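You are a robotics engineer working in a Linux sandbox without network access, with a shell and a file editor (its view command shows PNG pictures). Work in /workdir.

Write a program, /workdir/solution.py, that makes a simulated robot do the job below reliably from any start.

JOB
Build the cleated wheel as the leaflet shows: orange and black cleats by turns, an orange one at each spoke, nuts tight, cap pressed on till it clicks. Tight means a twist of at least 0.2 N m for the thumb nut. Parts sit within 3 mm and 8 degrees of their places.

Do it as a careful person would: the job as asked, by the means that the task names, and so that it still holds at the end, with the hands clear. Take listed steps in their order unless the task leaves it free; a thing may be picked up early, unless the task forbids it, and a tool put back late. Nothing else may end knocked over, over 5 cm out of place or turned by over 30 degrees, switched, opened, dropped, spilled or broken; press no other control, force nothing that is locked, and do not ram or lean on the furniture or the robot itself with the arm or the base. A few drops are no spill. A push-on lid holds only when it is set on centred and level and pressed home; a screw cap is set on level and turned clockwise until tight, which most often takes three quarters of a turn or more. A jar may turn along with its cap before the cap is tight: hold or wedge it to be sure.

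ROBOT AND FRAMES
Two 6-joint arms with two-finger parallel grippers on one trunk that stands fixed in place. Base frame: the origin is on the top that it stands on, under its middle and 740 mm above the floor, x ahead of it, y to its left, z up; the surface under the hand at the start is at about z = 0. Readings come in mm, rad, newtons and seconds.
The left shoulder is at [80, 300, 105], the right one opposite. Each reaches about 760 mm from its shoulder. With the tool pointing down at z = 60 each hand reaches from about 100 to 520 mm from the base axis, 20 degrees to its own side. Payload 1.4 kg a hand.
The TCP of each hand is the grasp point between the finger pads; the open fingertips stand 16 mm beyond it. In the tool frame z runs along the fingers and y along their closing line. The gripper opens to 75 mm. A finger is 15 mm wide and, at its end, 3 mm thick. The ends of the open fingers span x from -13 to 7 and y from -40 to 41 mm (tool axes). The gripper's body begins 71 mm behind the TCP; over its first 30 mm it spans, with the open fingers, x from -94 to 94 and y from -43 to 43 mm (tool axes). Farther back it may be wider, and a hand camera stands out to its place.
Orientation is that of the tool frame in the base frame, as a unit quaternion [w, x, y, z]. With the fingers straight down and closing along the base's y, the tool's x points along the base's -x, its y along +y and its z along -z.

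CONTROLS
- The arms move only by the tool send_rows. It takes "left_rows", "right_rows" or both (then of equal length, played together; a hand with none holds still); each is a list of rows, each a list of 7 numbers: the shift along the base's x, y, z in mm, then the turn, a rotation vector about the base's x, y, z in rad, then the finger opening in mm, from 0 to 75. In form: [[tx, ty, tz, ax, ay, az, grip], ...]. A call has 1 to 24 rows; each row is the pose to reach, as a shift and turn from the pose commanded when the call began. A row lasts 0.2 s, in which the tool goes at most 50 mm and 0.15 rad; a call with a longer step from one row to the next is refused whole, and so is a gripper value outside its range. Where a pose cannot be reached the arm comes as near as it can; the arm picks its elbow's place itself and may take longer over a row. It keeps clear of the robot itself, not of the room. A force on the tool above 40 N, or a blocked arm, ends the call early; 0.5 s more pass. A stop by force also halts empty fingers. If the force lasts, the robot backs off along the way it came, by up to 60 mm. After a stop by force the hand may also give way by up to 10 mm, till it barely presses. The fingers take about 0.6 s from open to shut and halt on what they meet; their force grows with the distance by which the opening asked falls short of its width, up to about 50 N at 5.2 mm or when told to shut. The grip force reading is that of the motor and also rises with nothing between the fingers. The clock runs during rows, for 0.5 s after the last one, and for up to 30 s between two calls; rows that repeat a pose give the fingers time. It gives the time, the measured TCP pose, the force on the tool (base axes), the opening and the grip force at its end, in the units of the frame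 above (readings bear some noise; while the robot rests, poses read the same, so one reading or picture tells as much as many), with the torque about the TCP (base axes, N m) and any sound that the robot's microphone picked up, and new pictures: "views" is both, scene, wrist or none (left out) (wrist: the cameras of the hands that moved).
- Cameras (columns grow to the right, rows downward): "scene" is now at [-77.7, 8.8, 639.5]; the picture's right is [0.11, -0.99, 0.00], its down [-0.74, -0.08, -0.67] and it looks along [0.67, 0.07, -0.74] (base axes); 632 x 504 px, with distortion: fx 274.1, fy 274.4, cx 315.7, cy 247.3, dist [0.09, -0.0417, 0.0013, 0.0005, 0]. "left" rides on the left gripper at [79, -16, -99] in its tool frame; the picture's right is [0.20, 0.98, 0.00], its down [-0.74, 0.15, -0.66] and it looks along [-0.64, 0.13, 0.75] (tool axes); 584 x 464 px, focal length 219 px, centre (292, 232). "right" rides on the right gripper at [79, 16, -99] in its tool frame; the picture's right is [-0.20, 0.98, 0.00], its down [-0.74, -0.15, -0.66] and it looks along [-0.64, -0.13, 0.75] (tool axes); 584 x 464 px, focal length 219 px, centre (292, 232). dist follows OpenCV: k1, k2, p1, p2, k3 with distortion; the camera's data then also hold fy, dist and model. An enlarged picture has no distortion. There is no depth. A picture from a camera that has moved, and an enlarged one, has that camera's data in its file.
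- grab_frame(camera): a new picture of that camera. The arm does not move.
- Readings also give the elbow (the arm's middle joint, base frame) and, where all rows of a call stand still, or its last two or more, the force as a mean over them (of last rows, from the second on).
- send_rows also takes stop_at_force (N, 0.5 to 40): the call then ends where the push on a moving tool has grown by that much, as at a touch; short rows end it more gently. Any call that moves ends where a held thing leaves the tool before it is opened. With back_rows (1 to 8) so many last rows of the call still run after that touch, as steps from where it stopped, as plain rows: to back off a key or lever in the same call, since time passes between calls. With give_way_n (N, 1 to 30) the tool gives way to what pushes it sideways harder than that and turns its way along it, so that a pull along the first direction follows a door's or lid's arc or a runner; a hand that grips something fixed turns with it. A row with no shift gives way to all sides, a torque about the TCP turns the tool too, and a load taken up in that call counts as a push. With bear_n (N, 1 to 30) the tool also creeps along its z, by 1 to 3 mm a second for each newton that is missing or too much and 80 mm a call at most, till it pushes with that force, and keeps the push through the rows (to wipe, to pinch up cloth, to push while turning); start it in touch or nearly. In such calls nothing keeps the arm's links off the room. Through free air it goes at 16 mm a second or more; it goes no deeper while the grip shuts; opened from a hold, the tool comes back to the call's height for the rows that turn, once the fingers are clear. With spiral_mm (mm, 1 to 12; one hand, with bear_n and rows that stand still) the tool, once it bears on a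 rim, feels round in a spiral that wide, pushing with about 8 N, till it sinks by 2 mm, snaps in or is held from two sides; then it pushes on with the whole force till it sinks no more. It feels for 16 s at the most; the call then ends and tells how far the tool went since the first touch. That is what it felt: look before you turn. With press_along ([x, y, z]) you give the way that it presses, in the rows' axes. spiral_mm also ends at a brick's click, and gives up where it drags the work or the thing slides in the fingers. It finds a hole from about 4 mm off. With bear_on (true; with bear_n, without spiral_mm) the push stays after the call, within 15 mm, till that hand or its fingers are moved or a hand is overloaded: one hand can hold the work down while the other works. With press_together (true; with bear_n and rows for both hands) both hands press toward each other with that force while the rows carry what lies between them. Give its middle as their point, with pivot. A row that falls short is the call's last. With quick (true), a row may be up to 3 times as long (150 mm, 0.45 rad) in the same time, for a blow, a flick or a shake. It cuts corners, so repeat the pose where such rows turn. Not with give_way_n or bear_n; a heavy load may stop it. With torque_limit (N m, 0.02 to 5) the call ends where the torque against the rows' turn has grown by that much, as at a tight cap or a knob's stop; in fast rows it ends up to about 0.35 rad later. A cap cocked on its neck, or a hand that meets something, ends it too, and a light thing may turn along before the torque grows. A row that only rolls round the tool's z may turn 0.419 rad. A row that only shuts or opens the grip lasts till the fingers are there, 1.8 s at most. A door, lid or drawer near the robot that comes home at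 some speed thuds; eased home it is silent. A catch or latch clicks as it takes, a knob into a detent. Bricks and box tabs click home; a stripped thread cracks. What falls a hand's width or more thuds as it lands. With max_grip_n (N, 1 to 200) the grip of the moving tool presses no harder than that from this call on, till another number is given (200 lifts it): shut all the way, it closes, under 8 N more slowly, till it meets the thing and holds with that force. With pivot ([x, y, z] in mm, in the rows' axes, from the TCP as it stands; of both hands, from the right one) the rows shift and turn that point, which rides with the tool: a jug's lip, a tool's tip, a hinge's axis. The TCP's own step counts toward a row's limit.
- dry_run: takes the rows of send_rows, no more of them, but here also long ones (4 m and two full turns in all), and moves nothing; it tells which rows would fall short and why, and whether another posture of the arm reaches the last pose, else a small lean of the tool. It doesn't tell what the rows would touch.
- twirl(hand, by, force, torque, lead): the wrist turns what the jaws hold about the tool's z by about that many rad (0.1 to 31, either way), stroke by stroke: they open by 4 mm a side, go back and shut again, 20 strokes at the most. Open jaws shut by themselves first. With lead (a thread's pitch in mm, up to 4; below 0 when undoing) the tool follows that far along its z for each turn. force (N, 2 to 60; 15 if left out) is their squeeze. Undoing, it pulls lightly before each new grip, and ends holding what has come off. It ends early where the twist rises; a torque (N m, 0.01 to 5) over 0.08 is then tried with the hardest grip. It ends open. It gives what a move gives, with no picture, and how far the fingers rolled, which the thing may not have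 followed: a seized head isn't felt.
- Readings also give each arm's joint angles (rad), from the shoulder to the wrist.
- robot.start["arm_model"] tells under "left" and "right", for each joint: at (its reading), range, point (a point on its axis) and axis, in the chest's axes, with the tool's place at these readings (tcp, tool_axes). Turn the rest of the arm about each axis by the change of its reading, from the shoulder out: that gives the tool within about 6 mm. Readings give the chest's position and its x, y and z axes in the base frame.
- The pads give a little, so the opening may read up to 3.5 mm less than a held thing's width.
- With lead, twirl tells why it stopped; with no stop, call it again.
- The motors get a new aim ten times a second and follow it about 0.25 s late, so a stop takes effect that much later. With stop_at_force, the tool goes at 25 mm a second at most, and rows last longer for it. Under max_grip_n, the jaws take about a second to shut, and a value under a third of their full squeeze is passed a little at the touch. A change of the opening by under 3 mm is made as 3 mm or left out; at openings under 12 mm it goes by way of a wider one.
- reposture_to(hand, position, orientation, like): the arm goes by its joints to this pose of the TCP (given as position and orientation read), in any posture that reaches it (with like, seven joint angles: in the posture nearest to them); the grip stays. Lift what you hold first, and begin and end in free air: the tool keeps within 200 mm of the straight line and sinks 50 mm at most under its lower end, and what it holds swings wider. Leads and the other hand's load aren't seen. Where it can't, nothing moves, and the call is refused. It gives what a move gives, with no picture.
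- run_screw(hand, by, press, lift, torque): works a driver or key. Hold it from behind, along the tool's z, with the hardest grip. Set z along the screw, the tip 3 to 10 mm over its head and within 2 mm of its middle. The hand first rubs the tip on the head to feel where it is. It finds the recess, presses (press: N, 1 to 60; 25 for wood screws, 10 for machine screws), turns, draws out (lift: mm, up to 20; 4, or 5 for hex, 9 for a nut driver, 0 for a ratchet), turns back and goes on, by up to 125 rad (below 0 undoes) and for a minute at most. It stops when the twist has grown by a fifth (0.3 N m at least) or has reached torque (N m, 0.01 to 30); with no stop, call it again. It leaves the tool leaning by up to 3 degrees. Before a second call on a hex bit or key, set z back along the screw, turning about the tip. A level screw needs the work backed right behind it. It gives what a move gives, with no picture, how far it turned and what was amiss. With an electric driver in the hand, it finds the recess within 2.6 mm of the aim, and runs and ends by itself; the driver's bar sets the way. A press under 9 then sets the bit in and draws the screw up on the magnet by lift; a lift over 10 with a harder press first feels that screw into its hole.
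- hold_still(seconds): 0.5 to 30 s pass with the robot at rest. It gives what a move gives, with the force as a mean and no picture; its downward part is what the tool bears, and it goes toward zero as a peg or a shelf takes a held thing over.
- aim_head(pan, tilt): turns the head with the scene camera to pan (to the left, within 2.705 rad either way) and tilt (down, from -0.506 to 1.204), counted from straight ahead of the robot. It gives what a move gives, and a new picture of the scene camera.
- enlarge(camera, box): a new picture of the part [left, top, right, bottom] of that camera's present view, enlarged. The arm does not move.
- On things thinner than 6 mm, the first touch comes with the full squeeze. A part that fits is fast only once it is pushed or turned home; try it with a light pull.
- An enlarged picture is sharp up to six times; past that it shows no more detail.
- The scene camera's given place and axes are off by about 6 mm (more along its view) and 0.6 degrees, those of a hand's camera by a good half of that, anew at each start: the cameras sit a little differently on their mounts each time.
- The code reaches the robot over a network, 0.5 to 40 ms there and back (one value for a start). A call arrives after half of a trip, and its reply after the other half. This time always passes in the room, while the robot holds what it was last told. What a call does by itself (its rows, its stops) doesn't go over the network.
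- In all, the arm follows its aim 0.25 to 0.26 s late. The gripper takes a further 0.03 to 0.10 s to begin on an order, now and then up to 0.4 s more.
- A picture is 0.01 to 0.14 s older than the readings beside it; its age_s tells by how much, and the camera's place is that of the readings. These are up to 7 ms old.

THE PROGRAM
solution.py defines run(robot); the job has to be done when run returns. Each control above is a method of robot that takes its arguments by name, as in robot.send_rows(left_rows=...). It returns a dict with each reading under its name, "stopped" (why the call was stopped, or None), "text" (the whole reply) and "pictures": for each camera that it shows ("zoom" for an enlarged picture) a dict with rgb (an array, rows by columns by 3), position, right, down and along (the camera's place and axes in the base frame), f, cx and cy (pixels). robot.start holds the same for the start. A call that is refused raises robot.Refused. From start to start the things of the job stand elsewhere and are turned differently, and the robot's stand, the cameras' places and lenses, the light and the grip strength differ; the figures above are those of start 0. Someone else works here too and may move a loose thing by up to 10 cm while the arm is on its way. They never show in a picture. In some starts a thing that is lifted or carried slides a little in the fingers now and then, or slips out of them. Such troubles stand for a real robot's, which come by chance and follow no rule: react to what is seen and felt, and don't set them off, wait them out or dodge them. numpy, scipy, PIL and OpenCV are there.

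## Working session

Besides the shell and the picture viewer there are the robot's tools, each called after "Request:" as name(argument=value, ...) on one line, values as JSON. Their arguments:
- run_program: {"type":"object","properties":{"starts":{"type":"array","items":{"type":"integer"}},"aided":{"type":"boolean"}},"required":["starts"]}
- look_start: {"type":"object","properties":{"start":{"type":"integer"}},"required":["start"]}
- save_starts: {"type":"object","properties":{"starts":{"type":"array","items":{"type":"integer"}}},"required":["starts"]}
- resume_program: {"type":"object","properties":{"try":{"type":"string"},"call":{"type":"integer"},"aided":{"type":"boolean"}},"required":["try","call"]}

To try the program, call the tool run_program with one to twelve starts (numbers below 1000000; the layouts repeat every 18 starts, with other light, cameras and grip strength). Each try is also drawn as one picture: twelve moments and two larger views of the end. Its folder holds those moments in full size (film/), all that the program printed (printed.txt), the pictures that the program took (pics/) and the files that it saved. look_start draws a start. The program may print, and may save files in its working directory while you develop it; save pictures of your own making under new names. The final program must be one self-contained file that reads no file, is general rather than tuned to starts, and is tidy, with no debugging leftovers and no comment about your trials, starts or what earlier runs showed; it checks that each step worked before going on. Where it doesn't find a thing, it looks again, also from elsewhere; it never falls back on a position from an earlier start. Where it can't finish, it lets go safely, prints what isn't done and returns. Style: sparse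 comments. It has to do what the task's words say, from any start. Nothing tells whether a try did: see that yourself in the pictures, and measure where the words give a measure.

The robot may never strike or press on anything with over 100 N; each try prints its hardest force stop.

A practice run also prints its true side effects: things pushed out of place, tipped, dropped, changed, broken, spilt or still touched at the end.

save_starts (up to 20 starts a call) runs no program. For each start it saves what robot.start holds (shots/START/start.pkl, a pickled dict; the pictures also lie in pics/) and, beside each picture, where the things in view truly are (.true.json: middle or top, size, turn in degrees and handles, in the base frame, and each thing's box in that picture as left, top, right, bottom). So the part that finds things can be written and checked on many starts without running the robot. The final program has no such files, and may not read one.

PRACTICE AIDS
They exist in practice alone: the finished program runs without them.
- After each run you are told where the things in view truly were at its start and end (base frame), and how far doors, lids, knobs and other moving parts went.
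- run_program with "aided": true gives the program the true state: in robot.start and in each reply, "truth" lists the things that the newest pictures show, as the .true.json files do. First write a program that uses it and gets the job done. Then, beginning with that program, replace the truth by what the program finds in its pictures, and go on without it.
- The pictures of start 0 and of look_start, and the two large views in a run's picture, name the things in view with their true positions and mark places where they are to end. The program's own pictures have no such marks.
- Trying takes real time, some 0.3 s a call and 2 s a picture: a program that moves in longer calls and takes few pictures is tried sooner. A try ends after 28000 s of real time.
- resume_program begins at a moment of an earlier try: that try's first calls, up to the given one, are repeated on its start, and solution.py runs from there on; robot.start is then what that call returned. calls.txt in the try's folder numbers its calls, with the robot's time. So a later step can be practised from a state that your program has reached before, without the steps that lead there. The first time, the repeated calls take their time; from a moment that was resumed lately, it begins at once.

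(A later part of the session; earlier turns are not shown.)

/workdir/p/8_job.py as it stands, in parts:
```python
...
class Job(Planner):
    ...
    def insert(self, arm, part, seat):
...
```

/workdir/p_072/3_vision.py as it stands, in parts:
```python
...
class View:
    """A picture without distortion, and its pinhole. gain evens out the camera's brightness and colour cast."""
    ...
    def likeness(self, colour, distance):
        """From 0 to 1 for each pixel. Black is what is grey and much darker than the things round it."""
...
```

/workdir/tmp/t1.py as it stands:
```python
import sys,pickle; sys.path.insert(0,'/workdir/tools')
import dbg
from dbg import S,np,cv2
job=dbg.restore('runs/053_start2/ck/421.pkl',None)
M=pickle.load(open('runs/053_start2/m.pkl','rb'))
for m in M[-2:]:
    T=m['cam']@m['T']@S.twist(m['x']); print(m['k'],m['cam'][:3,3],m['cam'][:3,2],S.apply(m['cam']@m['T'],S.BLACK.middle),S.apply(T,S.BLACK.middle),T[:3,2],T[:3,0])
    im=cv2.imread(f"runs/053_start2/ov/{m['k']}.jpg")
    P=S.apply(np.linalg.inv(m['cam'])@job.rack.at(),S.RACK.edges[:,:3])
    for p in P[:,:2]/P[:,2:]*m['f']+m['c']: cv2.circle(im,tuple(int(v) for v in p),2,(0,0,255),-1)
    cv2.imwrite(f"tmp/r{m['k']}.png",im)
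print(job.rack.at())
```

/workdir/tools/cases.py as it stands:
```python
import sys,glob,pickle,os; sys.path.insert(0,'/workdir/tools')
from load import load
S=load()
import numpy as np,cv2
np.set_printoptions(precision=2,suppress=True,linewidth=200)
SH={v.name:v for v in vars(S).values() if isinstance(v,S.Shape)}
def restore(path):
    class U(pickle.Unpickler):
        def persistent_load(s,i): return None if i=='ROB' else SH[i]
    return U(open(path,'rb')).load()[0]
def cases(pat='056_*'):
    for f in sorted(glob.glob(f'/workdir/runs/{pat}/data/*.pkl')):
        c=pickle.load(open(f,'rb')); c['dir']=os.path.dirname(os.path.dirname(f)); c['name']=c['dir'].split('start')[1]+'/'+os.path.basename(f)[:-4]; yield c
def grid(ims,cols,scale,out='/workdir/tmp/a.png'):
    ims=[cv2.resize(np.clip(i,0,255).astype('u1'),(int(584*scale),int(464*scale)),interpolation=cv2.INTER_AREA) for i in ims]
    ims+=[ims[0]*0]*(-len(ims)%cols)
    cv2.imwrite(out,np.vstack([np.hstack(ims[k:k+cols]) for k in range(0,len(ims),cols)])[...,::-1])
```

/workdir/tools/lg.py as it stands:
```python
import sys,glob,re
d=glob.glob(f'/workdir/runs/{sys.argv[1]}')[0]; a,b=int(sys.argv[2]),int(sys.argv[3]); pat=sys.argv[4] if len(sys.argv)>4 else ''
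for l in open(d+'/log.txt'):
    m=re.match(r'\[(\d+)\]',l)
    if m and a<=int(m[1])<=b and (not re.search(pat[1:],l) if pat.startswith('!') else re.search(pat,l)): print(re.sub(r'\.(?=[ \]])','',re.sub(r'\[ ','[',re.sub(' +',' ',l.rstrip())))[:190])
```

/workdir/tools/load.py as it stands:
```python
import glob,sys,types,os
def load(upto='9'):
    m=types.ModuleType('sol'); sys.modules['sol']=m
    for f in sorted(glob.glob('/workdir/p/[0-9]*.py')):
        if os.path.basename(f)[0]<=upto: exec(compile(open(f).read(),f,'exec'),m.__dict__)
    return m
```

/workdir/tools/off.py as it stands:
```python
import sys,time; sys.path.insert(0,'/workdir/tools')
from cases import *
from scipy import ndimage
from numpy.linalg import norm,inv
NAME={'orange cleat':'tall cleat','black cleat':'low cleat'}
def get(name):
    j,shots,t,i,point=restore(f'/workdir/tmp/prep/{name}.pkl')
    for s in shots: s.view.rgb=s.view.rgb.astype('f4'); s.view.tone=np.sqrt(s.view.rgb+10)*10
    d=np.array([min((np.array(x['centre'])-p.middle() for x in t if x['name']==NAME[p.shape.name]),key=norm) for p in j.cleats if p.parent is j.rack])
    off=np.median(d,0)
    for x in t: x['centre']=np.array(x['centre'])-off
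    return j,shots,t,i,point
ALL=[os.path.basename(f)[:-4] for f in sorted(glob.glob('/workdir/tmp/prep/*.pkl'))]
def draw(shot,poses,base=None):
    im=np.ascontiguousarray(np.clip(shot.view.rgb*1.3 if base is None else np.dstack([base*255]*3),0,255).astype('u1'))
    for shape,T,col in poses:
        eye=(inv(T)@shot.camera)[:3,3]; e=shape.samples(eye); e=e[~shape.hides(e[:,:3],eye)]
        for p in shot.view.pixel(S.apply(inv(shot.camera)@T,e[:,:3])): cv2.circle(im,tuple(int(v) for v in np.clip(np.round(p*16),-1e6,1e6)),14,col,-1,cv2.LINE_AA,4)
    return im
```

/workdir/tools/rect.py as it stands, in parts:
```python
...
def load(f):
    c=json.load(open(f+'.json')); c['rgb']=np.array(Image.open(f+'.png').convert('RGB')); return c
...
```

```bash
cd /workdir; python3 tools/lg.py 079_start237 1205 1310 | cut -c1-200 | head -70; ls runs/079_start237; ls runs/079_start237/pics | wc -l; cat tools/dbg.py; cat tmp/sheet.py
```

```text
[1205] match#725 right black cleat sup 0.73 col 0.98 n 67 chi 0.7 [1.5 -0.4 -3.1 1.6 -1.2 1.2]
[1205] match#726 right black cleat loose sup 0.73 col 0.98 n 67 chi 0.4 [1.2 -0 -2.9 11 2.2 9 ]
[1205] miss [0.11 -0.13 20.82 -1.72 -2.58 -0.16]
[1206] grip right (np.float64(23.6),) 23.5 0.2
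[1207] move right 6 [340 -112 149] err [0.4 -0.6 0.4] [-2 -0 -2 1 1 -2] F [-1.1 -1 -0.2]
[1208] match#727 right stand sup 0.63 col 1.00 n 297 chi 2.5 [-1.6 -0.3 0.8 -0 5.4 -3.4]
[1208] match#728 right drum sup 0.70 col 1.00 n 360 chi 1.4 [0.4 -0.3 -0.3 0 -1.3 -1.8]
[1209] match#729 right black cleat sup 0.77 col 0.93 n 43 chi 1.4 [2.6 -0.6 -5.3 -1.2 1.5 -5.4]
[1209] match#730 right black cleat loose sup 0.77 col 0.93 n 43 chi 1.4 [2.6 -0.6 -5.3 -1.2 1.5 -5.4]
[1210] match#731 scene black cleat sup 0.77 col 1.00 n 40 chi 0.9 [-2.3 -0.3 2.5 -0.4 0.1 0.3]
[1210] match#732 scene black cleat loose sup 0.77 col 1.00 n 40 chi 0.6 [-2.4 -0.3 2.6 -0.4 -0.1 0.1]
[1210] SEATED [-0.06 0.17 0.01 -0.57 0.14 -2.14]
[1210] CHECKPOINT 1210 cpu 348
[1213] PLAN black cleat 0.96 right 9 0.0 [0 0 50 0 0 20]
[1216] move right 1 [447 -302 101] err [-1.2 -0.2 -2.1] [-0 1 6 -1 -1 -2] F [0.5 0.7 1.5]
[1217] match#733 right cleat holder sup 0.66 col 1.00 n 697 chi 0.7 [0.7 -0.1 -0.6 0.7 0.3 1.1]
[1217] match#734 right cleat holder loose sup 0.66 col 1.00 n 697 chi 0.3 [0.7 -0.1 -0.5 0.7 0.7 1.1]
[1218] match#735 right black cleat sup 0.56 col 1.00 n 160 chi 0.1 [-0.1 0.1 -0.2 1.7 -0.4 -8.2]
[1218] match#736 right black cleat loose sup 0.55 col 1.00 n 160 chi 0.1 [-0.1 0.1 -0.3 1.9 -0.1 -7.9]
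[1219] move right 3 [447 -303 71] err [-0.1 -1.2 -0 ] [-0 1 0 -0 6 3] F [0.6 0.4 -0.1]
[1220] match#737 right black cleat sup 0.55 col 1.00 n 159 chi 0.3 [-0.5 0.2 -0.9 0.8 -2.5 -0.5]
[1220] match#738 right black cleat loose sup 0.55 col 1.00 n 159 chi 0.2 [-0.6 0.2 -1 0.7 -2.2 -0.8]
[1221] move right 2 [447 -302 51] err [-0.7 1.1 1.8] [2 -6 2 3 -1 -5] F [-0.2 0.1 -0.2]
[1222] match#739 right black cleat sup 0.60 col 1.00 n 158 chi 0.4 [-0.7 0.1 -0.4 -0.6 -0.5 0.2]
[1223] grip right (0,) 12.6 50.1
[1223] PICK 14.0 [22.41 22.18 22.05] 12.6
[1225] move right 7 [446 -301 110] err [0.7 -0.1 -0.8] [-0 2 1 -3 -0 -2] F [-0.5 -0.2 -0.6]
[1226] match#740 right black cleat sup 0.55 col 1.00 n 133 chi 1.2 [-0.7 0.6 -0.2 16.8 10.9 -3.4]
[1226] match#741 right black cleat loose sup 0.57 col 1.00 n 133 chi 0.2 [-0.6 0.6 0.1 18.5 15.7 -3.8]
[1228] send_rows ['heard: thud'] None
[1228] DROPPED black cleat [247 -195 124]
[1228] TROUBLE dropped
[1229] grip right (0,) 0.0 38.2
[1231] move right 1 [286 -296 293] err [-1.6 -0.2 1.6] [4 -1 -8 8 7 4] F [-0.4 0.4 -0.6]
[1233] move left 1 [272 298 296] err [-0.3 -1 -1.9] [-2 5 1 6 -10 -6] F [0.5 0.3 -0.2]
[1235] match#742 scene stand sup 0.60 col 1.00 n 237 chi 1.1 [-0.2 -0.4 0.5 -0.7 0.3 -1.3]
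[1235] match#743 scene cleat holder sup 0.81 col 1.00 n 297 chi 1.6 [-0.3 -0.6 0.5 0.8 -0.1 0.2]
[1235] match#744 scene cleat holder loose sup 0.81 col 1.00 n 297 chi 0.3 [-0.3 -0.7 0.6 0.1 -0 -0.3]
[1237] move left 1 [263 363 296] err [-2.4 1 3 ] [-5 -11 -3 -0 5 7] F [-0.2 -0.3 0.1]
[1239] move right 1 [316 -216 95] err [1.4 0.8 -0.7] [1 -1 2 -9 -0 4] F [-0.6 -1.1 0 ]
[1240] match#745 right stand sup 0.53 col 1.00 n 135 chi 0.8 [0.4 -1 0.3 -0.7 -1.6 1.1]
[1240] match#746 right cleat holder sup 0.56 col 1.00 n 103 chi 3.1 [-0.7 -0.7 -1.5 -0.8 1.3 -0.5]
[1240] match#747 right cleat holder loose sup 0.56 col 1.00 n 103 chi 2.1 [-0.7 -0.7 -1.5 -1 1.1 0.1]
[1242] move right 1 [270 -228 104] err [-0.2 -0.3 -0.4] [1 -1 2 -1 3 2] F [1.2 0.3 0.8]
[1243] match#748 right stand sup 0.37 col 1.00 n 116 chi 1.5 [1 0.9 -0.5 -1.2 -2.7 -2.1]
[1243] match#749 right cleat holder sup 0.66 col 1.00 n 138 chi 1.8 [0.4 -1.1 0.7 1.2 1.4 -1.5]
[1243] match#750 right cleat holder loose sup 0.67 col 1.00 n 138 chi 1.2 [0.5 -1.3 1 1.7 0.3 -3.4]
[1245] move right 2 [253 -203 104] err [-1 1.2 0.5] [8 -5 1 1 1 6] F [-0.1 0.4 -0.3]
[1246] match right stand hidden
[1246] match#751 right cleat holder sup 0.72 col 1.00 n 188 chi 0.9 [-0.8 0.4 0.7 0.6 -1.2 1.4]
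[1246] match#752 right cleat holder loose sup 0.72 col 1.00 n 188 chi 0.4 [-0.9 0.3 0.8 0.3 -1.6 1.5]
[1248] move right 1 [283 -235 102] err [0.5 -0.7 -0.4] [-5 5 -1 -0 -2 -8] F [-0.2 -0.4 0.1]
[1249] match right stand hidden
[1249] match#753 right cleat holder sup 0.71 col 1.00 n 99 chi 1.6 [-0.5 -1.1 -0.6 -0.4 0.1 0.2]
[1249] match#754 right cleat holder loose sup 0.72 col 1.00 n 99 chi 0.3 [-0.5 -1.1 -0.4 1 -0.5 -0 ]
[1249] HULL black cleat 5 [272 -208 10] 61 merit 0.11 sup 0.28 [332 -228 15]
[1249] LOCATE black cleat [272 -208 10] False [246.3 -195.1 123.5] [-0.01 -0.01 1 ]
[1250] match#755 scene stand sup 0.60 col 1.00 n 352 chi 0.6 [-0.1 -0.4 0.5 -0.5 0.2 -0.5]
[1250] match#756 scene cleat holder sup 0.78 col 1.00 n 266 chi 0.6 [-0.2 -0.4 0.3 0.5 -0.1 0.4]
[1250] match#757 scene cleat holder loose sup 0.78 col 1.00 n 266 chi 0.1 [-0.2 -0.5 0.3 0.1 0 0.1]
[1253] move right 1 [265 -194 165] err [0.5 -0.8 0.3] [-4 -3 1 -0 -0 -9] F [0 0.9 -0.3]
[1254] match#758 right stand sup 0.51 col 1.00 n 279 chi 0.4 [0.3 0.6 -0.3 0.4 -1.8 -0.9]
[1254] match#759 right cleat holder sup 0.71 col 1.00 n 147 chi 0.4 [0.2 0 -0.3 0.3 -0.1 0.4]
[1254] match#760 right cleat holder loose sup 0.71 col 1.00 n 147 chi 0.1 [0.1 0.1 -0.3 0.4 0 1.1]
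[1256] move right 1 [226 -228 161] err [-0.7 0.3 0.3] [-3 -7 3 -2 -6 -0] F [0.1 0.4 0.4]
[1257] match#761 right stand sup 0.48 col 1.00 n 358 chi 0.2 [0.2 0.6 0.1 0.5 0.3 -1.3]
[1257] match#762 right cleat holder sup 0.70 col 1.00 n 506 chi 0.9 [-0.2 -0.4 -0.1 1.6 1.8 -1.2]
[1257] match#763 right cleat holder loose sup 0.71 col 1.00 n 506 chi 0.2 [-0.2 -0.8 0.3 1.4 0.7 -2.2]
[1259] move right 1 [229 -203 165] err [1.1 -0.6 -0.8] [-0 7 -2 1 6 4] F [0.1 0.8 0.3]
[1260] match#764 right stand sup 0.57 col 1.00 n 152 chi 0.3 [-0 0.5 -0.1 -0.4 -0.8 -0.1]
calls.txt
ck
film
film.png
hull
log.txt
m.pkl
ov
pics
printed.txt
rows.pkl
solution.py
2316
"""dev hooks: logging, overlays, checkpoints"""
import sys,time,pickle,os,traceback
sys.path.insert(0,'/workdir/tools')
from load import load
S=load()
import numpy as np,cv2
np.set_printoptions(precision=2,suppress=True,linewidth=200)
S.Part.tries=0
K=np.array([1,1,1,1e3,1e3,1e3])
class St: n=0; pic=0; truth=[]; t0=time.process_time(); last=None; rows=[]; m=[]
def log(*a):
    with open('log.txt','a') as f: print(f'[{St.n}]',*a,file=f)
class Rob:
    def __init__(s,r): s.r=r; s.start=r.start; s.Refused=r.Refused
    def __getattr__(s,name):
        f=getattr(s.r,name)
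        def call(**k):
            St.n+=1
            r=f(**k)
            if r.get('truth'): St.truth=r['truth']
            x=[l for l in r['text'].split('\n') if l and not l.startswith(('left_','right_','time_s','chest','head pan','stops so far')) and 'joints allow' not in l and 'of its own' not in l]
            if x and name not in('enlarge','grab_frame') and 'every row' not in x[0]: log(name,x,r.get('stopped'))
            return r
        return call
def wrap(cls,name,after=None,before=None):
    f=getattr(cls,name)
    def g(s,*a,**k):
        if before: before(s,*a,**k)
        r=f(s,*a,**k)
        if after: after(s,r,*a,**k)
        return r
    setattr(cls,name,g)
def fit_after(v,r,edges,T,x,prior,w): St.last=(edges,T@S.twist(r[0]),r[2])
wrap(S.View,'fit',fit_after)
def overlay(view,tag):
    edges,T,sup=St.last
    im=view.rgb.clip(0,255).astype('u1').copy()
    for p,a in zip(view.pixel(S.apply(T,edges[:,:3])),sup):
        cv2.circle(im,tuple(int(v) for v in np.clip(np.round(p*16),-1e6,1e6)),16,(0,255,0) if a>.3 else (255,0,255),-1,cv2.LINE_AA,4)
    os.makedirs('ov',exist_ok=True); St.pic+=1
    cv2.imwrite(f'ov/{St.pic:03d}.jpg',im[...,::-1],[1,88])
def xyz(T): return np.r_[T[:3,3],np.degrees(np.arctan2(T[1,0],T[0,0])),np.degrees(np.arccos(min(1,T[2,2])))].round(1)
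def match_after(s,r,view,eye,part,loose=None):
    if r[1] is None: log('  match',eye.name,part.shape.name,'hidden'); return
    overlay(view,''); T,x,info,prior=r[1][:4]
    St.m.append(dict(k=St.pic,n=St.n,eye=eye.name,name=part.shape.name,T=T,x=x,info=info,f=view.f,c=view.centre,given=view.given,gain=view.gain,cam=eye.at(),held=isinstance(part.parent,S.Arm),sup=r[0],q={a.name:(a.q,a.play) for a in s.arms},fingers=[a.at()@F for a in s.arms for F in a.fingers()]))
    log(f'  match#{St.pic}',eye.name,part.shape.name,'loose'*(loose is not None),f'sup {r[0]:.2f} col {s.coloured:.2f} n {len(St.last[0])} chi {x@prior@x:.1f}',(x*K).round(1))
wrap(S.Scene,'match',match_after)
def fing_after(s,r,arm,view): overlay(view,''); log(f'fingers#{St.pic}',arm.name,St.last[2].mean().round(2),s.belief.x[arm.eye.block]*K)
wrap(S.Scene,'measure_fingers',fing_after)
wrap(S.Scene,'find',lambda s,r,part,eye,view:log('find',part.shape.name,eye.name,r,xyz(part.at())))
def follow_before(s,w,*a,**k): St.q0=s.joints(); St.sag=s.sag.copy()
def follow_after(s,r,w,speed=200,push=None,**k):
    free=push is None
    T=s.chain(np.array(w[-1]))[-1]; A=s.chain(s.joints())[-1]
    St.rows.append((St.n,s.name,St.q0,np.array(w),s.joints(),s.solve(s.aim)[0],s.q,St.sag,free,s.reading('contact_force'),s.reading('moment')))
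    log('  move',s.name,len(w),T[:3,3].round(0),'err',(A-T)[:3,3].round(1),((s.joints()-w[-1])*1e3).round(0),'F',s.reading('contact_force'))
wrap(S.Arm,'follow',follow_after,follow_before)
SH={v.name:v for v in vars(S).values() if isinstance(v,S.Shape)}
def save(job,name):
    class P(pickle.Pickler):
        def persistent_id(s,o):
            if isinstance(o,S.Shape): return o.name
            if isinstance(o,Rob) or o is job.troubles: return 'ROB'
    for e in [job.head]+[a.eye for a in job.arms]:
        v=e.first; v.rgb=v.tone=None; v.blurs={}; v.maps={}; v.masks={}
    os.makedirs('ck',exist_ok=True)
    with open(f'ck/{St.n}.pkl','wb') as f: P(f).dump((job,St.n))
    log('CHECKPOINT',name,St.n,f'cpu {time.process_time()-St.t0:.0f}')
def restore(path,rob):
    class U(pickle.Unpickler):
        def persistent_load(s,i): return rob if i=='ROB' else SH[i]
    job,St.n=U(open(path,'rb')).load(); job.troubles=(S.Trouble,rob.Refused); return job
def guard(f):
    def run(robot):
        try: f(Rob(robot))
        except Exception: log(traceback.format_exc()); print(traceback.format_exc()[-250:])
        pickle.dump(St.rows,open('rows.pkl','wb')); pickle.dump(St.m,open('m.pkl','wb')); log(f'cpu {time.process_time()-St.t0:.0f}')
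    return run
S.Arm.note=S.Job.note=lambda s,*a:log(*a)
wrap(S.Arm,'grip',lambda s,r,*a,**k:log('  grip',s.name,a,s.reading('opening'),s.reading('grip_force')))
def hull(job,shape,shots,point,radius,merit,support,T):
    from numpy.linalg import inv
    ims=[]
    for shot in shots[-5:]:
        im=np.ascontiguousarray(np.clip(shot.view.rgb*1.2,0,255).astype('u1'))
        eye=(inv(T)@shot.camera)[:3,3]; e=shape.samples(eye); e=e[~shape.hides(e[:,:3],eye)]
        for p in shot.view.pixel(S.apply(inv(shot.camera)@T,e[:,:3])): cv2.circle(im,tuple(int(v) for v in np.clip(np.round(p*16),-1e6,1e6)),16,(0,255,0),-1,cv2.LINE_AA,4)
        ims.append(cv2.resize(im,(292,232),interpolation=cv2.INTER_AREA))
    os.makedirs('hull',exist_ok=True); cv2.imwrite(f'hull/{St.n}.jpg',np.hstack(ims)[...,::-1])
    log('HULL',shape.name,len(shots),point.round(),radius,f'merit {merit:.2f} sup {support:.2f}',S.apply(T,shape.middle)[0].round())
S.Job.note=lambda s,*a:save(s,'') if a[0]=='CK' else hull(s,*a[1:]) if a[0]=='HULL' else log(*a)

wrap(S.Workspace,'locate',lambda s,r,part,p,radius:log('LOCATE',part.shape.name,p.round(),part.found,part.middle().round(1),part.at()[:3,2].round(2)))
def rest(job,count=99):
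    """goes on from a checkpoint"""
    for parts,seats in job.steps():
        done=[p for p in parts if p.seat]
        for p in parts: p.done=bool(p.seat)
        seats=[s for s in seats if not any(np.allclose(s.local,p.seat.local) for p in done)]
        while seats:
            count-=1
            if count<0: return
            part,seat=job.install([p for p in parts if not p.done],seats); seats.remove(seat); part.done=True; job.note('CK')
wrap(S.Job,'fetch',None,lambda s,part,seat:part.lost and part.tries<2 and save(s,'FALLEN'))
import sys,glob,os,cv2,numpy as np
d,a,b=sys.argv[1],int(sys.argv[2]),int(sys.argv[3])
fs=sorted([f for f in glob.glob(f'/workdir/runs/{d}/pics/*.png') if a<=int(os.path.basename(f).split('_')[0])<=b],key=lambda f:int(os.path.basename(f).split('_')[0]))
ims=[]
for f in fs:
    im=cv2.resize(cv2.imread(f),(260,206),interpolation=cv2.INTER_AREA); cv2.putText(im,os.path.basename(f)[:-4],(3,14),0,0.5,(0,255,255),1); ims.append(im)
c=6; ims+=[ims[0]*0]*(-len(ims)%c)
cv2.imwrite('/workdir/tmp/a.png',np.vstack([np.hstack(ims[k:k+c]) for k in range(0,len(ims),c)])); print(len(fs))
```

```bash
cd /workdir; ls runs/079_start237/pics | sort -n | awk -F_ '$1>=1' | grep -c png; grep -n "" runs/079_start237/calls.txt | sed -n 1233,1251p | cut -c1-160; ls runs/079_start237/pics | sort -n | sed -n '1000,1004p'; ls runs/079_start237/hull
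```

```text
1155
1233:1233 1426.1 s send_rows
1234:1234 1426.1 s grab_frame
1235:1235 1426.2 s enlarge
1236:1236 1426.5 s dry_run
1237:1237 1428.0 s send_rows
1238:1238 1428.4 s dry_run
1239:1239 1432.3 s send_rows
1240:1240 1432.3 s enlarge
1241:1241 1432.9 s dry_run
1242:1242 1435.8 s send_rows
1243:1243 1435.8 s enlarge
1244:1244 1436.6 s dry_run
1245:1245 1440.3 s send_rows
1246:1246 1440.4 s enlarge
1247:1247 1441.0 s dry_run
1248:1248 1443.1 s send_rows
1249:1249 1443.1 s enlarge
1250:1250 1447.5 s enlarge
1251:1251 1447.9 s dry_run
1453_zoom.png
1456_zoom.json
1456_zoom.png
1457_zoom.json
1457_zoom.png
1006.jpg
1082.jpg
1095.jpg
1109.jpg
1123.jpg
1249.jpg
1265.jpg
1279.jpg
1300.jpg
1314.jpg
1329.jpg
1344.jpg
1365.jpg
1381.jpg
1401.jpg
1414.jpg
1429.jpg
1445.jpg
1465.jpg
1484.jpg
149.jpg
1498.jpg
1513.jpg
1533.jpg
1549.jpg
1569.jpg
1583.jpg
1596.jpg
1609.jpg
1625.jpg
1640.jpg
1658.jpg
1672.jpg
1697.jpg
171.jpg
1711.jpg
1725.jpg
1738.jpg
1766.jpg
1779.jpg
1795.jpg
1808.jpg
1828.jpg
1849.jpg
186.jpg
1864.jpg
1884.jpg
1905.jpg
1921.jpg
1941.jpg
1954.jpg
1969.jpg
1982.jpg
1999.jpg
2019.jpg
203.jpg
2035.jpg
2049.jpg
2070.jpg
2084.jpg
2099.jpg
2114.jpg
2134.jpg
2155.jpg
217.jpg
2170.jpg
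2189.jpg
2202.jpg
2215.jpg
2230.jpg
2245.jpg
2265.jpg
2279.jpg
2297.jpg
2317.jpg
2330.jpg
2345.jpg
2365.jpg
2383.jpg
2396.jpg
2421.jpg
2434.jpg
2449.jpg
2462.jpg
2489.jpg
2504.jpg
2519.jpg
2534.jpg
2551.jpg
2565.jpg
2587.jpg
2603.jpg
2624.jpg
2645.jpg
2665.jpg
2683.jpg
2700.jpg
2721.jpg
2737.jpg
2927.jpg
2941.jpg
3106.jpg
3119.jpg
3186.jpg
3200.jpg
3446.jpg
3460.jpg
444.jpg
457.jpg
567.jpg
580.jpg
708.jpg
722.jpg
964.jpg
977.jpg
992.jpg
```

View /workdir/runs/079_start237/hull/1249.jpg

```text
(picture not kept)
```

```bash
cd /workdir; cat > tmp/lk.py <<'E'
import sys,json; sys.path.insert(0,'/workdir/tools')
from cases import *
from PIL import Image
job=restore('/workdir/runs/079_start237/ck/1210.pkl')
ims=[];lk=[]
for n in (1235,1240,1243,1246,1249):
    b=f'/workdir/runs/079_start237/pics/{n}_zoom'
    j=json.load(open(b+'.json')); 
    if n==1235: print(j.keys())
    p=dict(j); p['rgb']=np.array(Image.open(b+'.png').convert('RGB'))
    eye=job.head if n==1235 else job.arms[1].eye
    try: v=S.View(p,eye.first.gain)
    except KeyError as e: print(j); raise
    ims.append(v.rgb*1.3); l=v.likeness('black',600 if n==1235 else 200); lk.append(np.dstack([l*255]*3))
    h,w=l.shape
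    d=v.rgb[(v.rgb.max(2)<45)]
    print(n,len(d),np.percentile(d,[20,50,80],axis=0).round().tolist())
grid(ims+lk,5,0.55)
E
python3 tmp/lk.py
```

```text
Traceback (most recent call last):
  File "/workdir/tmp/lk.py", line 8, in <module>
    j=json.load(open(b+'.json'));
                ~~~~^^^^^^^^^^^
FileNotFoundError: [Errno 2] No such file or directory: '/workdir/runs/079_start237/pics/1235_zoom.json'
```

```bash
cd /workdir; cd runs/079_start237; python3 - <<'E'
import glob,os
L=[l.split() for l in open('calls.txt')]
print(L[0],L[1]); 
fs=sorted({int(os.path.basename(f).split('_')[0]) for f in glob.glob('pics/*.png')}); print(len(fs),fs[:12],fs[-3:])
P=[int(l[0]) for l in L if len(l)>3 and l[3] in('enlarge','grab_frame','aim_head')]; print(len(P),P[:12],P[-3:])
E
cat pics/1456_zoom.json | head -30
```

```text
['1', '3.5', 's', 'enlarge'] ['2', '3.7', 's', 'enlarge']
1156 [0, 1, 2, 3, 9, 10, 11, 12, 18, 19, 23, 24] [3562, 3563, 3564]
1155 [1, 2, 3, 8, 9, 10, 11, 16, 17, 20, 21, 25] [3502, 3503, 3504]
{"position": [591.3, -324.7, 225.7], "right": [0.8131, -0.5681, -0.1272], "down": [-0.5484, -0.8207, 0.1602], "along": [-0.1954, -0.0604, -0.9789], "f": 670.0, "cx": 253.8, "cy": 502.6, "age_s": 0.045}
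```

```bash
cd /workdir; cat > tools/pics.py <<'E'
import glob,os,json,numpy as np
from PIL import Image
def index(d):
    d='/workdir/runs/'+d
    L=[l.split() for l in open(d+'/calls.txt')]
    fs=sorted([f for f in glob.glob(d+'/pics/*.png') if int(os.path.basename(f).split('_')[0])>0],key=lambda f:int(os.path.basename(f).split('_')[0]))
    P=[int(l[0]) for l in L if len(l)>3 and l[3] in('enlarge','grab_frame','aim_head')]
    return dict(zip(P[-len(fs):],fs))
def picture(f):
    p=json.load(open(f[:-4]+'.json')); p['rgb']=np.array(Image.open(f).convert('RGB')); return p
E
cat > tmp/lk.py <<'E'
import sys,json; sys.path.insert(0,'/workdir/tools')
from cases import *
from pics import *
job=restore('/workdir/runs/079_start237/ck/1210.pkl')
ix=index('079_start237')
ims=[];lk=[]
for n in (1235,1240,1243,1246,1249):
    p=picture(ix[n])
    eye=job.head if n==1235 else job.arms[1].eye
    v=S.View(p,eye.first.gain)
    ims.append(v.rgb*1.3); l=v.likeness('black',600 if n==1235 else 200); lk.append(np.dstack([l*255]*3))
    d=v.rgb[(v.rgb.max(2)<45)]
    print(n,len(d),np.percentile(d,[20,50,80],axis=0).round().tolist())
grid(ims+lk,5,0.55)
E
python3 tmp/lk.py
```

```text
1235 10812 [[26.0, 33.0, 31.0], [32.0, 37.0, 35.0], [41.0, 41.0, 38.0]]
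1240 32494 [[15.0, 19.0, 18.0], [22.0, 27.0, 25.0], [31.0, 34.0, 31.0]]
1243 39724 [[21.0, 24.0, 22.0], [27.0, 30.0, 28.0], [35.0, 37.0, 34.0]]
1246 32138 [[24.0, 27.0, 25.0], [34.0, 34.0, 29.0], [41.0, 39.0, 34.0]]
1249 4357 [[30.0, 31.0, 26.0], [38.0, 37.0, 32.0], [43.0, 41.0, 37.0]]
```

View /workdir/tmp/a.png

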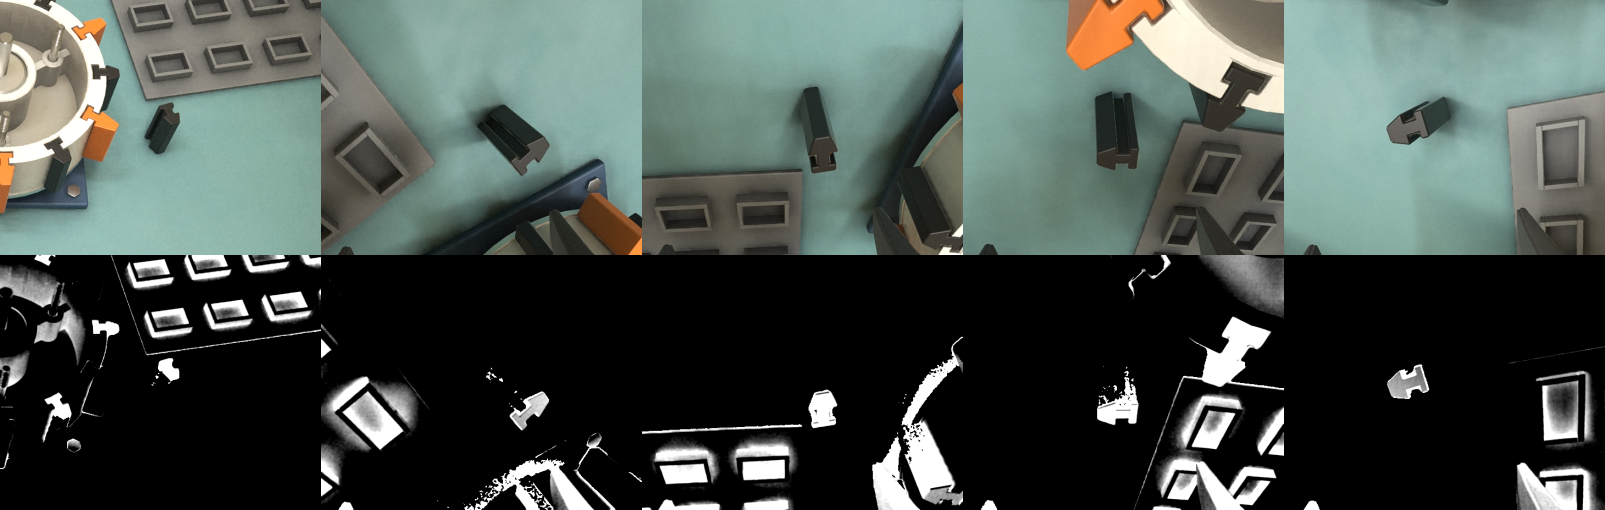

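```bash
cd /workdir; cat > tmp/lk2.py <<'E'
import sys,json; sys.path.insert(0,'/workdir/tools')
from cases import *
from pics import *
from scipy import ndimage
job=restore('/workdir/runs/079_start237/ck/1210.pkl')
ix=index('079_start237')
pts={1235:[(160,138),(155,140)],1240:[(180,125),(195,118),(150,125)],1243:[(172,110),(200,110)],1246:[(148,120),(180,115)],1249:[(152,112),(170,110)]}
for n in pts:
    p=picture(ix[n]); eye=job.head if n==1235 else job.arms[1].eye
    v=S.View(p,eye.first.gain); im=cv2.resize(v.rgb,(321,255),interpolation=cv2.INTER_AREA)
    print(n,[im[y,x].round().tolist() for x,y in pts[n]])
E
python3 tmp/lk2.py; ls runs/056_*/data | wc -l; python3 - <<'E'
import sys; sys.path.insert(0,'/workdir/tools')
from cases import *
c=next(cases()); print({k:type(v).__name__ for k,v in c.items()})
E
ls tmp/*.py | head -80; grep -l "Hull" tmp/*.py tools/*.py
```

```text
1235 [[28.0, 36.0, 33.0], [27.0, 34.0, 33.0]]
1240 [[15.0, 18.0, 15.0], [27.0, 35.0, 31.0], [64.0, 81.0, 76.0]]
1243 [[27.0, 33.0, 31.0], [92.0, 115.0, 111.0]]
1246 [[25.0, 30.0, 28.0], [57.0, 73.0, 68.0]]
1249 [[37.0, 48.0, 44.0], [56.0, 70.0, 69.0]]
28
{'i': 'int', 'point': 'ndarray', 'shots': 'list', 'dir': 'str', 'name': 'str'}
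tmp/c1.py
tmp/c2.py
tmp/col.py
tmp/cover.py
tmp/cover2.py
tmp/cover3.py
tmp/d1.py
tmp/d2.py
tmp/d3.py
tmp/det.py
tmp/e.py
tmp/f1.py
tmp/f2.py
tmp/face.py
tmp/face2.py
tmp/foot.py
tmp/fr.py
tmp/fr2.py
tmp/g.py
tmp/g1.py
tmp/g2.py
tmp/g3.py
tmp/k.py
tmp/k2.py
tmp/l.py
tmp/lf.py
tmp/lk.py
tmp/lk2.py
tmp/m.py
tmp/n3.py
tmp/ov.py
tmp/ov2.py
tmp/p1.py
tmp/p2.py
tmp/p3.py
tmp/p4.py
tmp/p5.py
tmp/paths.py
tmp/r.py
tmp/sheet.py
tmp/t.py
tmp/t1.py
tmp/t10.py
tmp/t2.py
tmp/t3.py
tmp/t4.py
tmp/t5.py
tmp/t6.py
tmp/t7.py
tmp/t8.py
tmp/t9.py
tmp/det.py
tmp/p5.py
tools/t1.py
```

```bash
cd /workdir; cat tmp/det.py; cat tools/t1.py; cat tools/sub.py; cat tools/drops.py; nproc
```

```text
import sys,pickle,json,time; sys.path.insert(0,'tools')
from load import load; load('3')
from sol import *
np.set_printoptions(precision=2,suppress=True,linewidth=190)
N={'wheel drum':DRUM,'clamp plate':PLATE,'flanged bearing':BEARING,'thumb nut':NUT,'hub cap':CAP,'cleat holder':RACK}
ims=[]
for k in range(18):
    s=pickle.load(open(f'shots/{k}/start.pkl','rb')); v=View(s['pictures']['scene']); C=v.given; t=time.time()
    op=np.ones(v.size[::-1],'u1')
    sc,L=spots(v,C,LEAFLET,op>0,1)[0]
    q=v.pixel(apply(inv(C)@L,LEAFLET.corners())); cv2.fillConvexPoly(op,cv2.convexHull(q.astype('i4')),0)
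    im=v.rgb.clip(0,255).astype('u1').copy(); cv2.polylines(im,[cv2.convexHull(q.astype('i4'))],True,(255,0,0))
    line=f'{k} L{sc:.2f}'
    for sh,n in ((STAND,1),(DRUM,1),(RACK,1),(PLATE,1),(NUT,3),(BEARING,1),(CAP,1)):
        f=spots(v,C,sh,op>0,n+1); line+=f' {sh.name[-5:]} '+' '.join(f'{a:.2f}' for a,_ in f)
        for a,T in f[:n]:
            if a>.03:
                for p in v.pixel(apply(inv(C)@T,sh.corners())): cv2.circle(im,tuple(p.astype(int).tolist()),1,(255,0,255),-1)
    m=overhead(v,C,v.mask('table'),0)>.5; m=cv2.morphologyEx(m.astype('u1'),cv2.MORPH_OPEN,np.ones((5,5),'u1'))>0
    r=cv2.minAreaRect(GRID[m][:,:2].astype('f4'))
    print(line,np.round(np.hstack(r)),f'{time.time()-t:.1f}s'); ims.append(cv2.resize(im,None,fx=.5,fy=.5,interpolation=cv2.INTER_AREA))
from PIL import Image
Image.fromarray(np.vstack([np.hstack(ims[i:i+6]) for i in (0,6,12)])).save('tmp/a.png')
import sys; sys.path.insert(0,'/workdir/tools')
from off import *
from multiprocessing import Pool
def one(n):
    j,shots,t,i,point=get(n); out=[n]; t0=time.time()
    cs=lambda p:np.array([x['centre'] for x in t if x['name']==NAME[p.shape.name]])
    for p in j.cleats[2:]:
        if p.found and (p.parent is not j.rack or norm(cs(p)-p.middle(),axis=1).min()>5): p.lose()
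    poses=[]
    for p in j.cleats:
        if p.found: continue
        known=[(q.shape,q.at()) for q in j.parts if q.found]
        for s in shots: s.depth=np.minimum(s.robot_depth,s.cast(S.placed(known+j.body()),0))
        m,sup,T=S.Hull(p.shape,shots,known,point,115).best()
        p.put(T,np.zeros(6)); p.found=m>.25 and sup>.43
        out.append(f"{p.shape.name[0]} {m:.2f}({sup:.2f}) e{norm(cs(p)-p.middle(),axis=1).min():.0f}")
        poses.append((p.shape,T,(0,255,0) if p.found else (255,0,255)))
    for p in j.cleats[2:]:
        if p.found and p.lost:
            others=[q for q in j.cleats if q.lost and q is not p and q.found]
            for q in others: q.found=False
            out.append(f"G{j.picking(p,p.at(),5).min():.1f}")
            for q in others: q.found=True
    miss=[(x['name'][0],int(norm(x['centre']-point))) for x in t if 'cleat' in x['name'] and 'hold' not in x['name'] and min(norm(p.middle()-x['centre']) for p in j.cleats if p.found)>6]
    ims=[draw(s,poses) for s in shots]; grid(ims,len(ims),1,f'/workdir/tmp/prep/{n}.jpg')
    return ' | '.join(out)+f' missed {miss} {time.time()-t0:.0f}s'
if __name__=='__main__':
    with Pool(2) as p:
        for r in p.imap(one,sys.argv[1:] or ALL): print(r,flush=True)
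import glob
def sub(f,a,b,n=1):
    p=glob.glob(f'/workdir/p/{f}*.py')[0] if not str(f).startswith('/') else f
    s=open(p).read(); assert s.count(a)>=1,('missing',a[:60]); assert n==0 or s.count(a)==n,('count',s.count(a),a[:60])
    open(p,'w').write(s.replace(a,b))
def between(f,a,b,new):
    p=glob.glob(f'/workdir/p/{f}*.py')[0] if not str(f).startswith('/') else f
    s=open(p).read(); i=s.index(a); j=s.index(b,i+1) if b else len(s)
    open(p,'w').write(s[:i]+new+s[j:])
import sys,os,re; sys.path.insert(0,'/workdir/tools')
def run(robot):
    import dbg
    from dbg import S,log,np,St
    rng=np.random.default_rng(int(re.findall(r'\d+',os.getcwd())[-1]))
    P={'drum':.15,'clamp plate':.3,'thumb nut':.4,'bearing':.6,'cap':.6}
    class G: due=None; searches=0; seen=set()
    def picked(s,r,part,*a):
        if id(part) not in G.seen and rng.random()<P.get(part.shape.name,.33): G.due=rng.integers(1,16)
        G.seen.add(id(part))
    dbg.wrap(S.Job,'pick',picked)
    send=S.Arm.send
    def drop(s,poses,**o):
        if s.held and G.due is not None:
            if G.due>=len(poses): G.due-=len(poses); G.due=max(G.due,1)
            else:
                k=G.due; G.due=None; part=np.array(poses[:k+2]); rows=s.rows(part)
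                for row in rows[s.name+'_rows'][k:]: row[6]=min(75,float(s.reading('opening'))+25)
                s.read(s.robot.send_rows(**rows)); s.aim=part[-1]
                log('DROPPED',s.held.shape.name,s.held.middle().round()); G.searches=0
                raise S.Trouble('dropped')
        return send(s,poses,**o)
    S.Arm.send=drop
    def clear(s,*a,**k): G.due=None
    dbg.wrap(S.Job,'align',None,clear); dbg.wrap(S.Job,'let_go',None,clear)
    class Skip(Exception): pass
    def counted(s,parts):
        if parts[0].lost:
            G.searches+=1
            if G.searches>2: raise Skip(parts[0])
    def truth(s,r,parts):
        if parts[0].lost:
            s.head.whole(); m=parts[0].middle()
            t=[np.array(x.get('centre',[9e3]*3)) for x in (St.truth['things'] if isinstance(St.truth,dict) else St.truth)]
            if t: log('FOUND',m.round(1),'err',(m-min(t,key=lambda p:np.linalg.norm(p-m))).round(1))
    dbg.wrap(S.Job,'search',truth,counted)
    @dbg.guard
    def main(r):
        job=S.Job(r); job.survey()
        for parts,seats in job.steps():
            while seats:
                try: part,seat=job.install([p for p in parts if not p.done],seats)
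                except Skip as e: part,seat=e.args[0],seats[-1]; log('TROUBLE SKIPPED',part.shape.name); print('skipped',part.shape.name)
                seats.remove(seat); part.done=True; G.searches=0; job.note('CK')
        job.park_both(); log('DONE')
    main(robot)
2
```

```bash
cd /workdir; for d in runs/*; do c=$(grep -c "HULL black" $d/log.txt 2>/dev/null); [ "$c" -gt 0 ] 2>/dev/null && echo -n "$(basename $d):$c:$(ls $d/pics 2>/dev/null | wc -l):$(ls $d/m.pkl 2>/dev/null | wc -l) "; done; echo; df -h /workdir | tail -1; cat p/4_belief.py
```

```text
057_start20:7:694:1 057_start23:2:376:1 058_start16:8:1394:1 058_start20:8:1246:1 058_start23:4:1186:1 059_start105:2:1192:1 061_start111:6:986:1 068_start122:2:1198:1 068_start123:4:1060:1 071_start120:10:960:1 071_start133:2:938:1 075_start228:11:150:1 077_start228:6:118:1 079_start237:97:2316:1 079_start241:2:1206:1 079_start242:2:1166:1 079_start246:14:1440:1 
/dev/vda        252G   18G   64G  22% /
# ---------------------------------------------------------------- what is believed

def covariance(sigma):
    """sigma holds a deviation for each axis, or independent deviations as rows."""
    rows = np.diag(sigma) if np.ndim(sigma) == 1 else sigma
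    return rows.T @ rows


class Belief:
    """The state and covariance of the Kalman filter. Poses are functions of the state."""

    def __init__(self):
        self.x, self.P = np.zeros(0), np.zeros((0, 0))

    def add(self, sigma):
        block = slice(len(self.x), len(self.x) + len(sigma))
        self.x, self.P = np.pad(self.x, (0, len(sigma))), np.pad(self.P, (0, len(sigma)))
        self.blur(block, sigma)
        return block

    def blur(self, block, sigma):
        self.P[block, block] += covariance(sigma)

    def fade(self, block, keep, sigma):
        self.x[block] *= keep
        self.P[block] *= keep
        self.P[:, block] *= keep
        self.blur(block, np.sqrt(1 - keep ** 2) * np.array(sigma))

    def slope(self, function):
        T = function(self.x + 1e-5 * np.eye(len(self.x) + 1, len(self.x), -1))
        return T[0], untwist(inv(T[0]) @ T[1:]).T / 1e-5

    def spread(self, function):
        T, J = self.slope(function)
        return T, J @ self.P @ J.T

    def update(self, function, measured, noise, extra=0):
        before = self.x
        for _ in range(3):
            T, J = self.slope(function)
            gain = solve(J @ self.P @ J.T + noise, J @ self.P).T
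            self.x = before + gain @ (untwist(inv(T) @ measured) + extra + J @ (self.x - before))
        rest = np.eye(len(before)) - gain @ J
        self.P = rest @ self.P @ rest.T + gain @ noise @ gain.T


class Frame:
    """An uncertain pose, in the base frame or riding on a parent."""

    def __init__(self, belief, T, sigma, parent=None):
        self.belief, self.block = belief, belief.add(sigma)
        self.local, self.parent = T, parent

    def at(self, x=None):
        x = self.belief.x if x is None else x
        T = self.local @ twist(x[..., self.block])
        return self.parent.at(x) @ T if self.parent else T

    def seen_from(self, other):
        return lambda x=None: inv(other.at(x)) @ self.at(x)

    def blur(self, sigma):
        self.belief.blur(self.block, sigma)

    def put(self, T, sigma, parent=None):
        self.local, self.parent = T, parent
        self.belief.fade(self.block, 0, sigma)

    def attach(self, parent, sigma, symmetry=np.eye(4)):
        belief = self.belief
        self.local, J = belief.slope(lambda x: self.seen_from(parent)(x) @ symmetry)
        self.parent = parent
        belief.x[self.block] = 0
        belief.P[self.block] = J @ belief.P
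        belief.P[:, self.block] = belief.P @ J.T
        self.blur(sigma)


class Part(Frame):
    def __init__(self, belief, shape):
        super().__init__(belief, np.eye(4), np.zeros(6))
        self.shape, self.seat, self.tries = shape, None, 0
        self.found = self.lost = self.done = False

    def lose(self):
        self.put(self.at(), np.zeros(6))
        self.found, self.lost, self.seat = False, True, None

    def in_own_axes(self, sigma):
        return np.diag(sigma) @ np.kron(np.eye(2), self.at()[:3, :3])

    def lay(self, T, sigma):
        """Like put, with the deviations in the base's axes."""
        self.put(T, np.zeros(6))
        self.blur(self.in_own_axes(sigma))

    def middle(self):
        return apply(self.at(), self.shape.middle)[0]


class Eye(Frame):
    def __init__(self, robot, belief, name, sigma, arm=None):
        self.robot, self.name = robot, name
        self.first = View(robot.start['pictures'][name])
        super().__init__(belief, inv(arm.aim) @ self.first.given if arm else self.first.given, sigma, arm)

    def whole(self):
        return View(self.robot.grab_frame(camera=self.name)['pictures'][self.name], self.first.gain)

    def zoom(self, point, radius):
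        full = self.first
        P = apply(inv(self.at()), point)
        uv = cv2.projectPoints(P, np.zeros(3), np.zeros(3), full.lens, full.distortion)[0].ravel()
        half = full.size / 2 * np.clip(2 * radius * full.f * norm(P) / P[0, 2] ** 2 / full.size[1], 1 / 6, 1)
        uv = np.clip(uv, half, full.size - half)
        reply = self.robot.enlarge(camera=self.name, box=[int(v) for v in np.round([*(uv - half), *(uv + half)])])
        return View(reply['pictures']['zoom'], full.gain)
```

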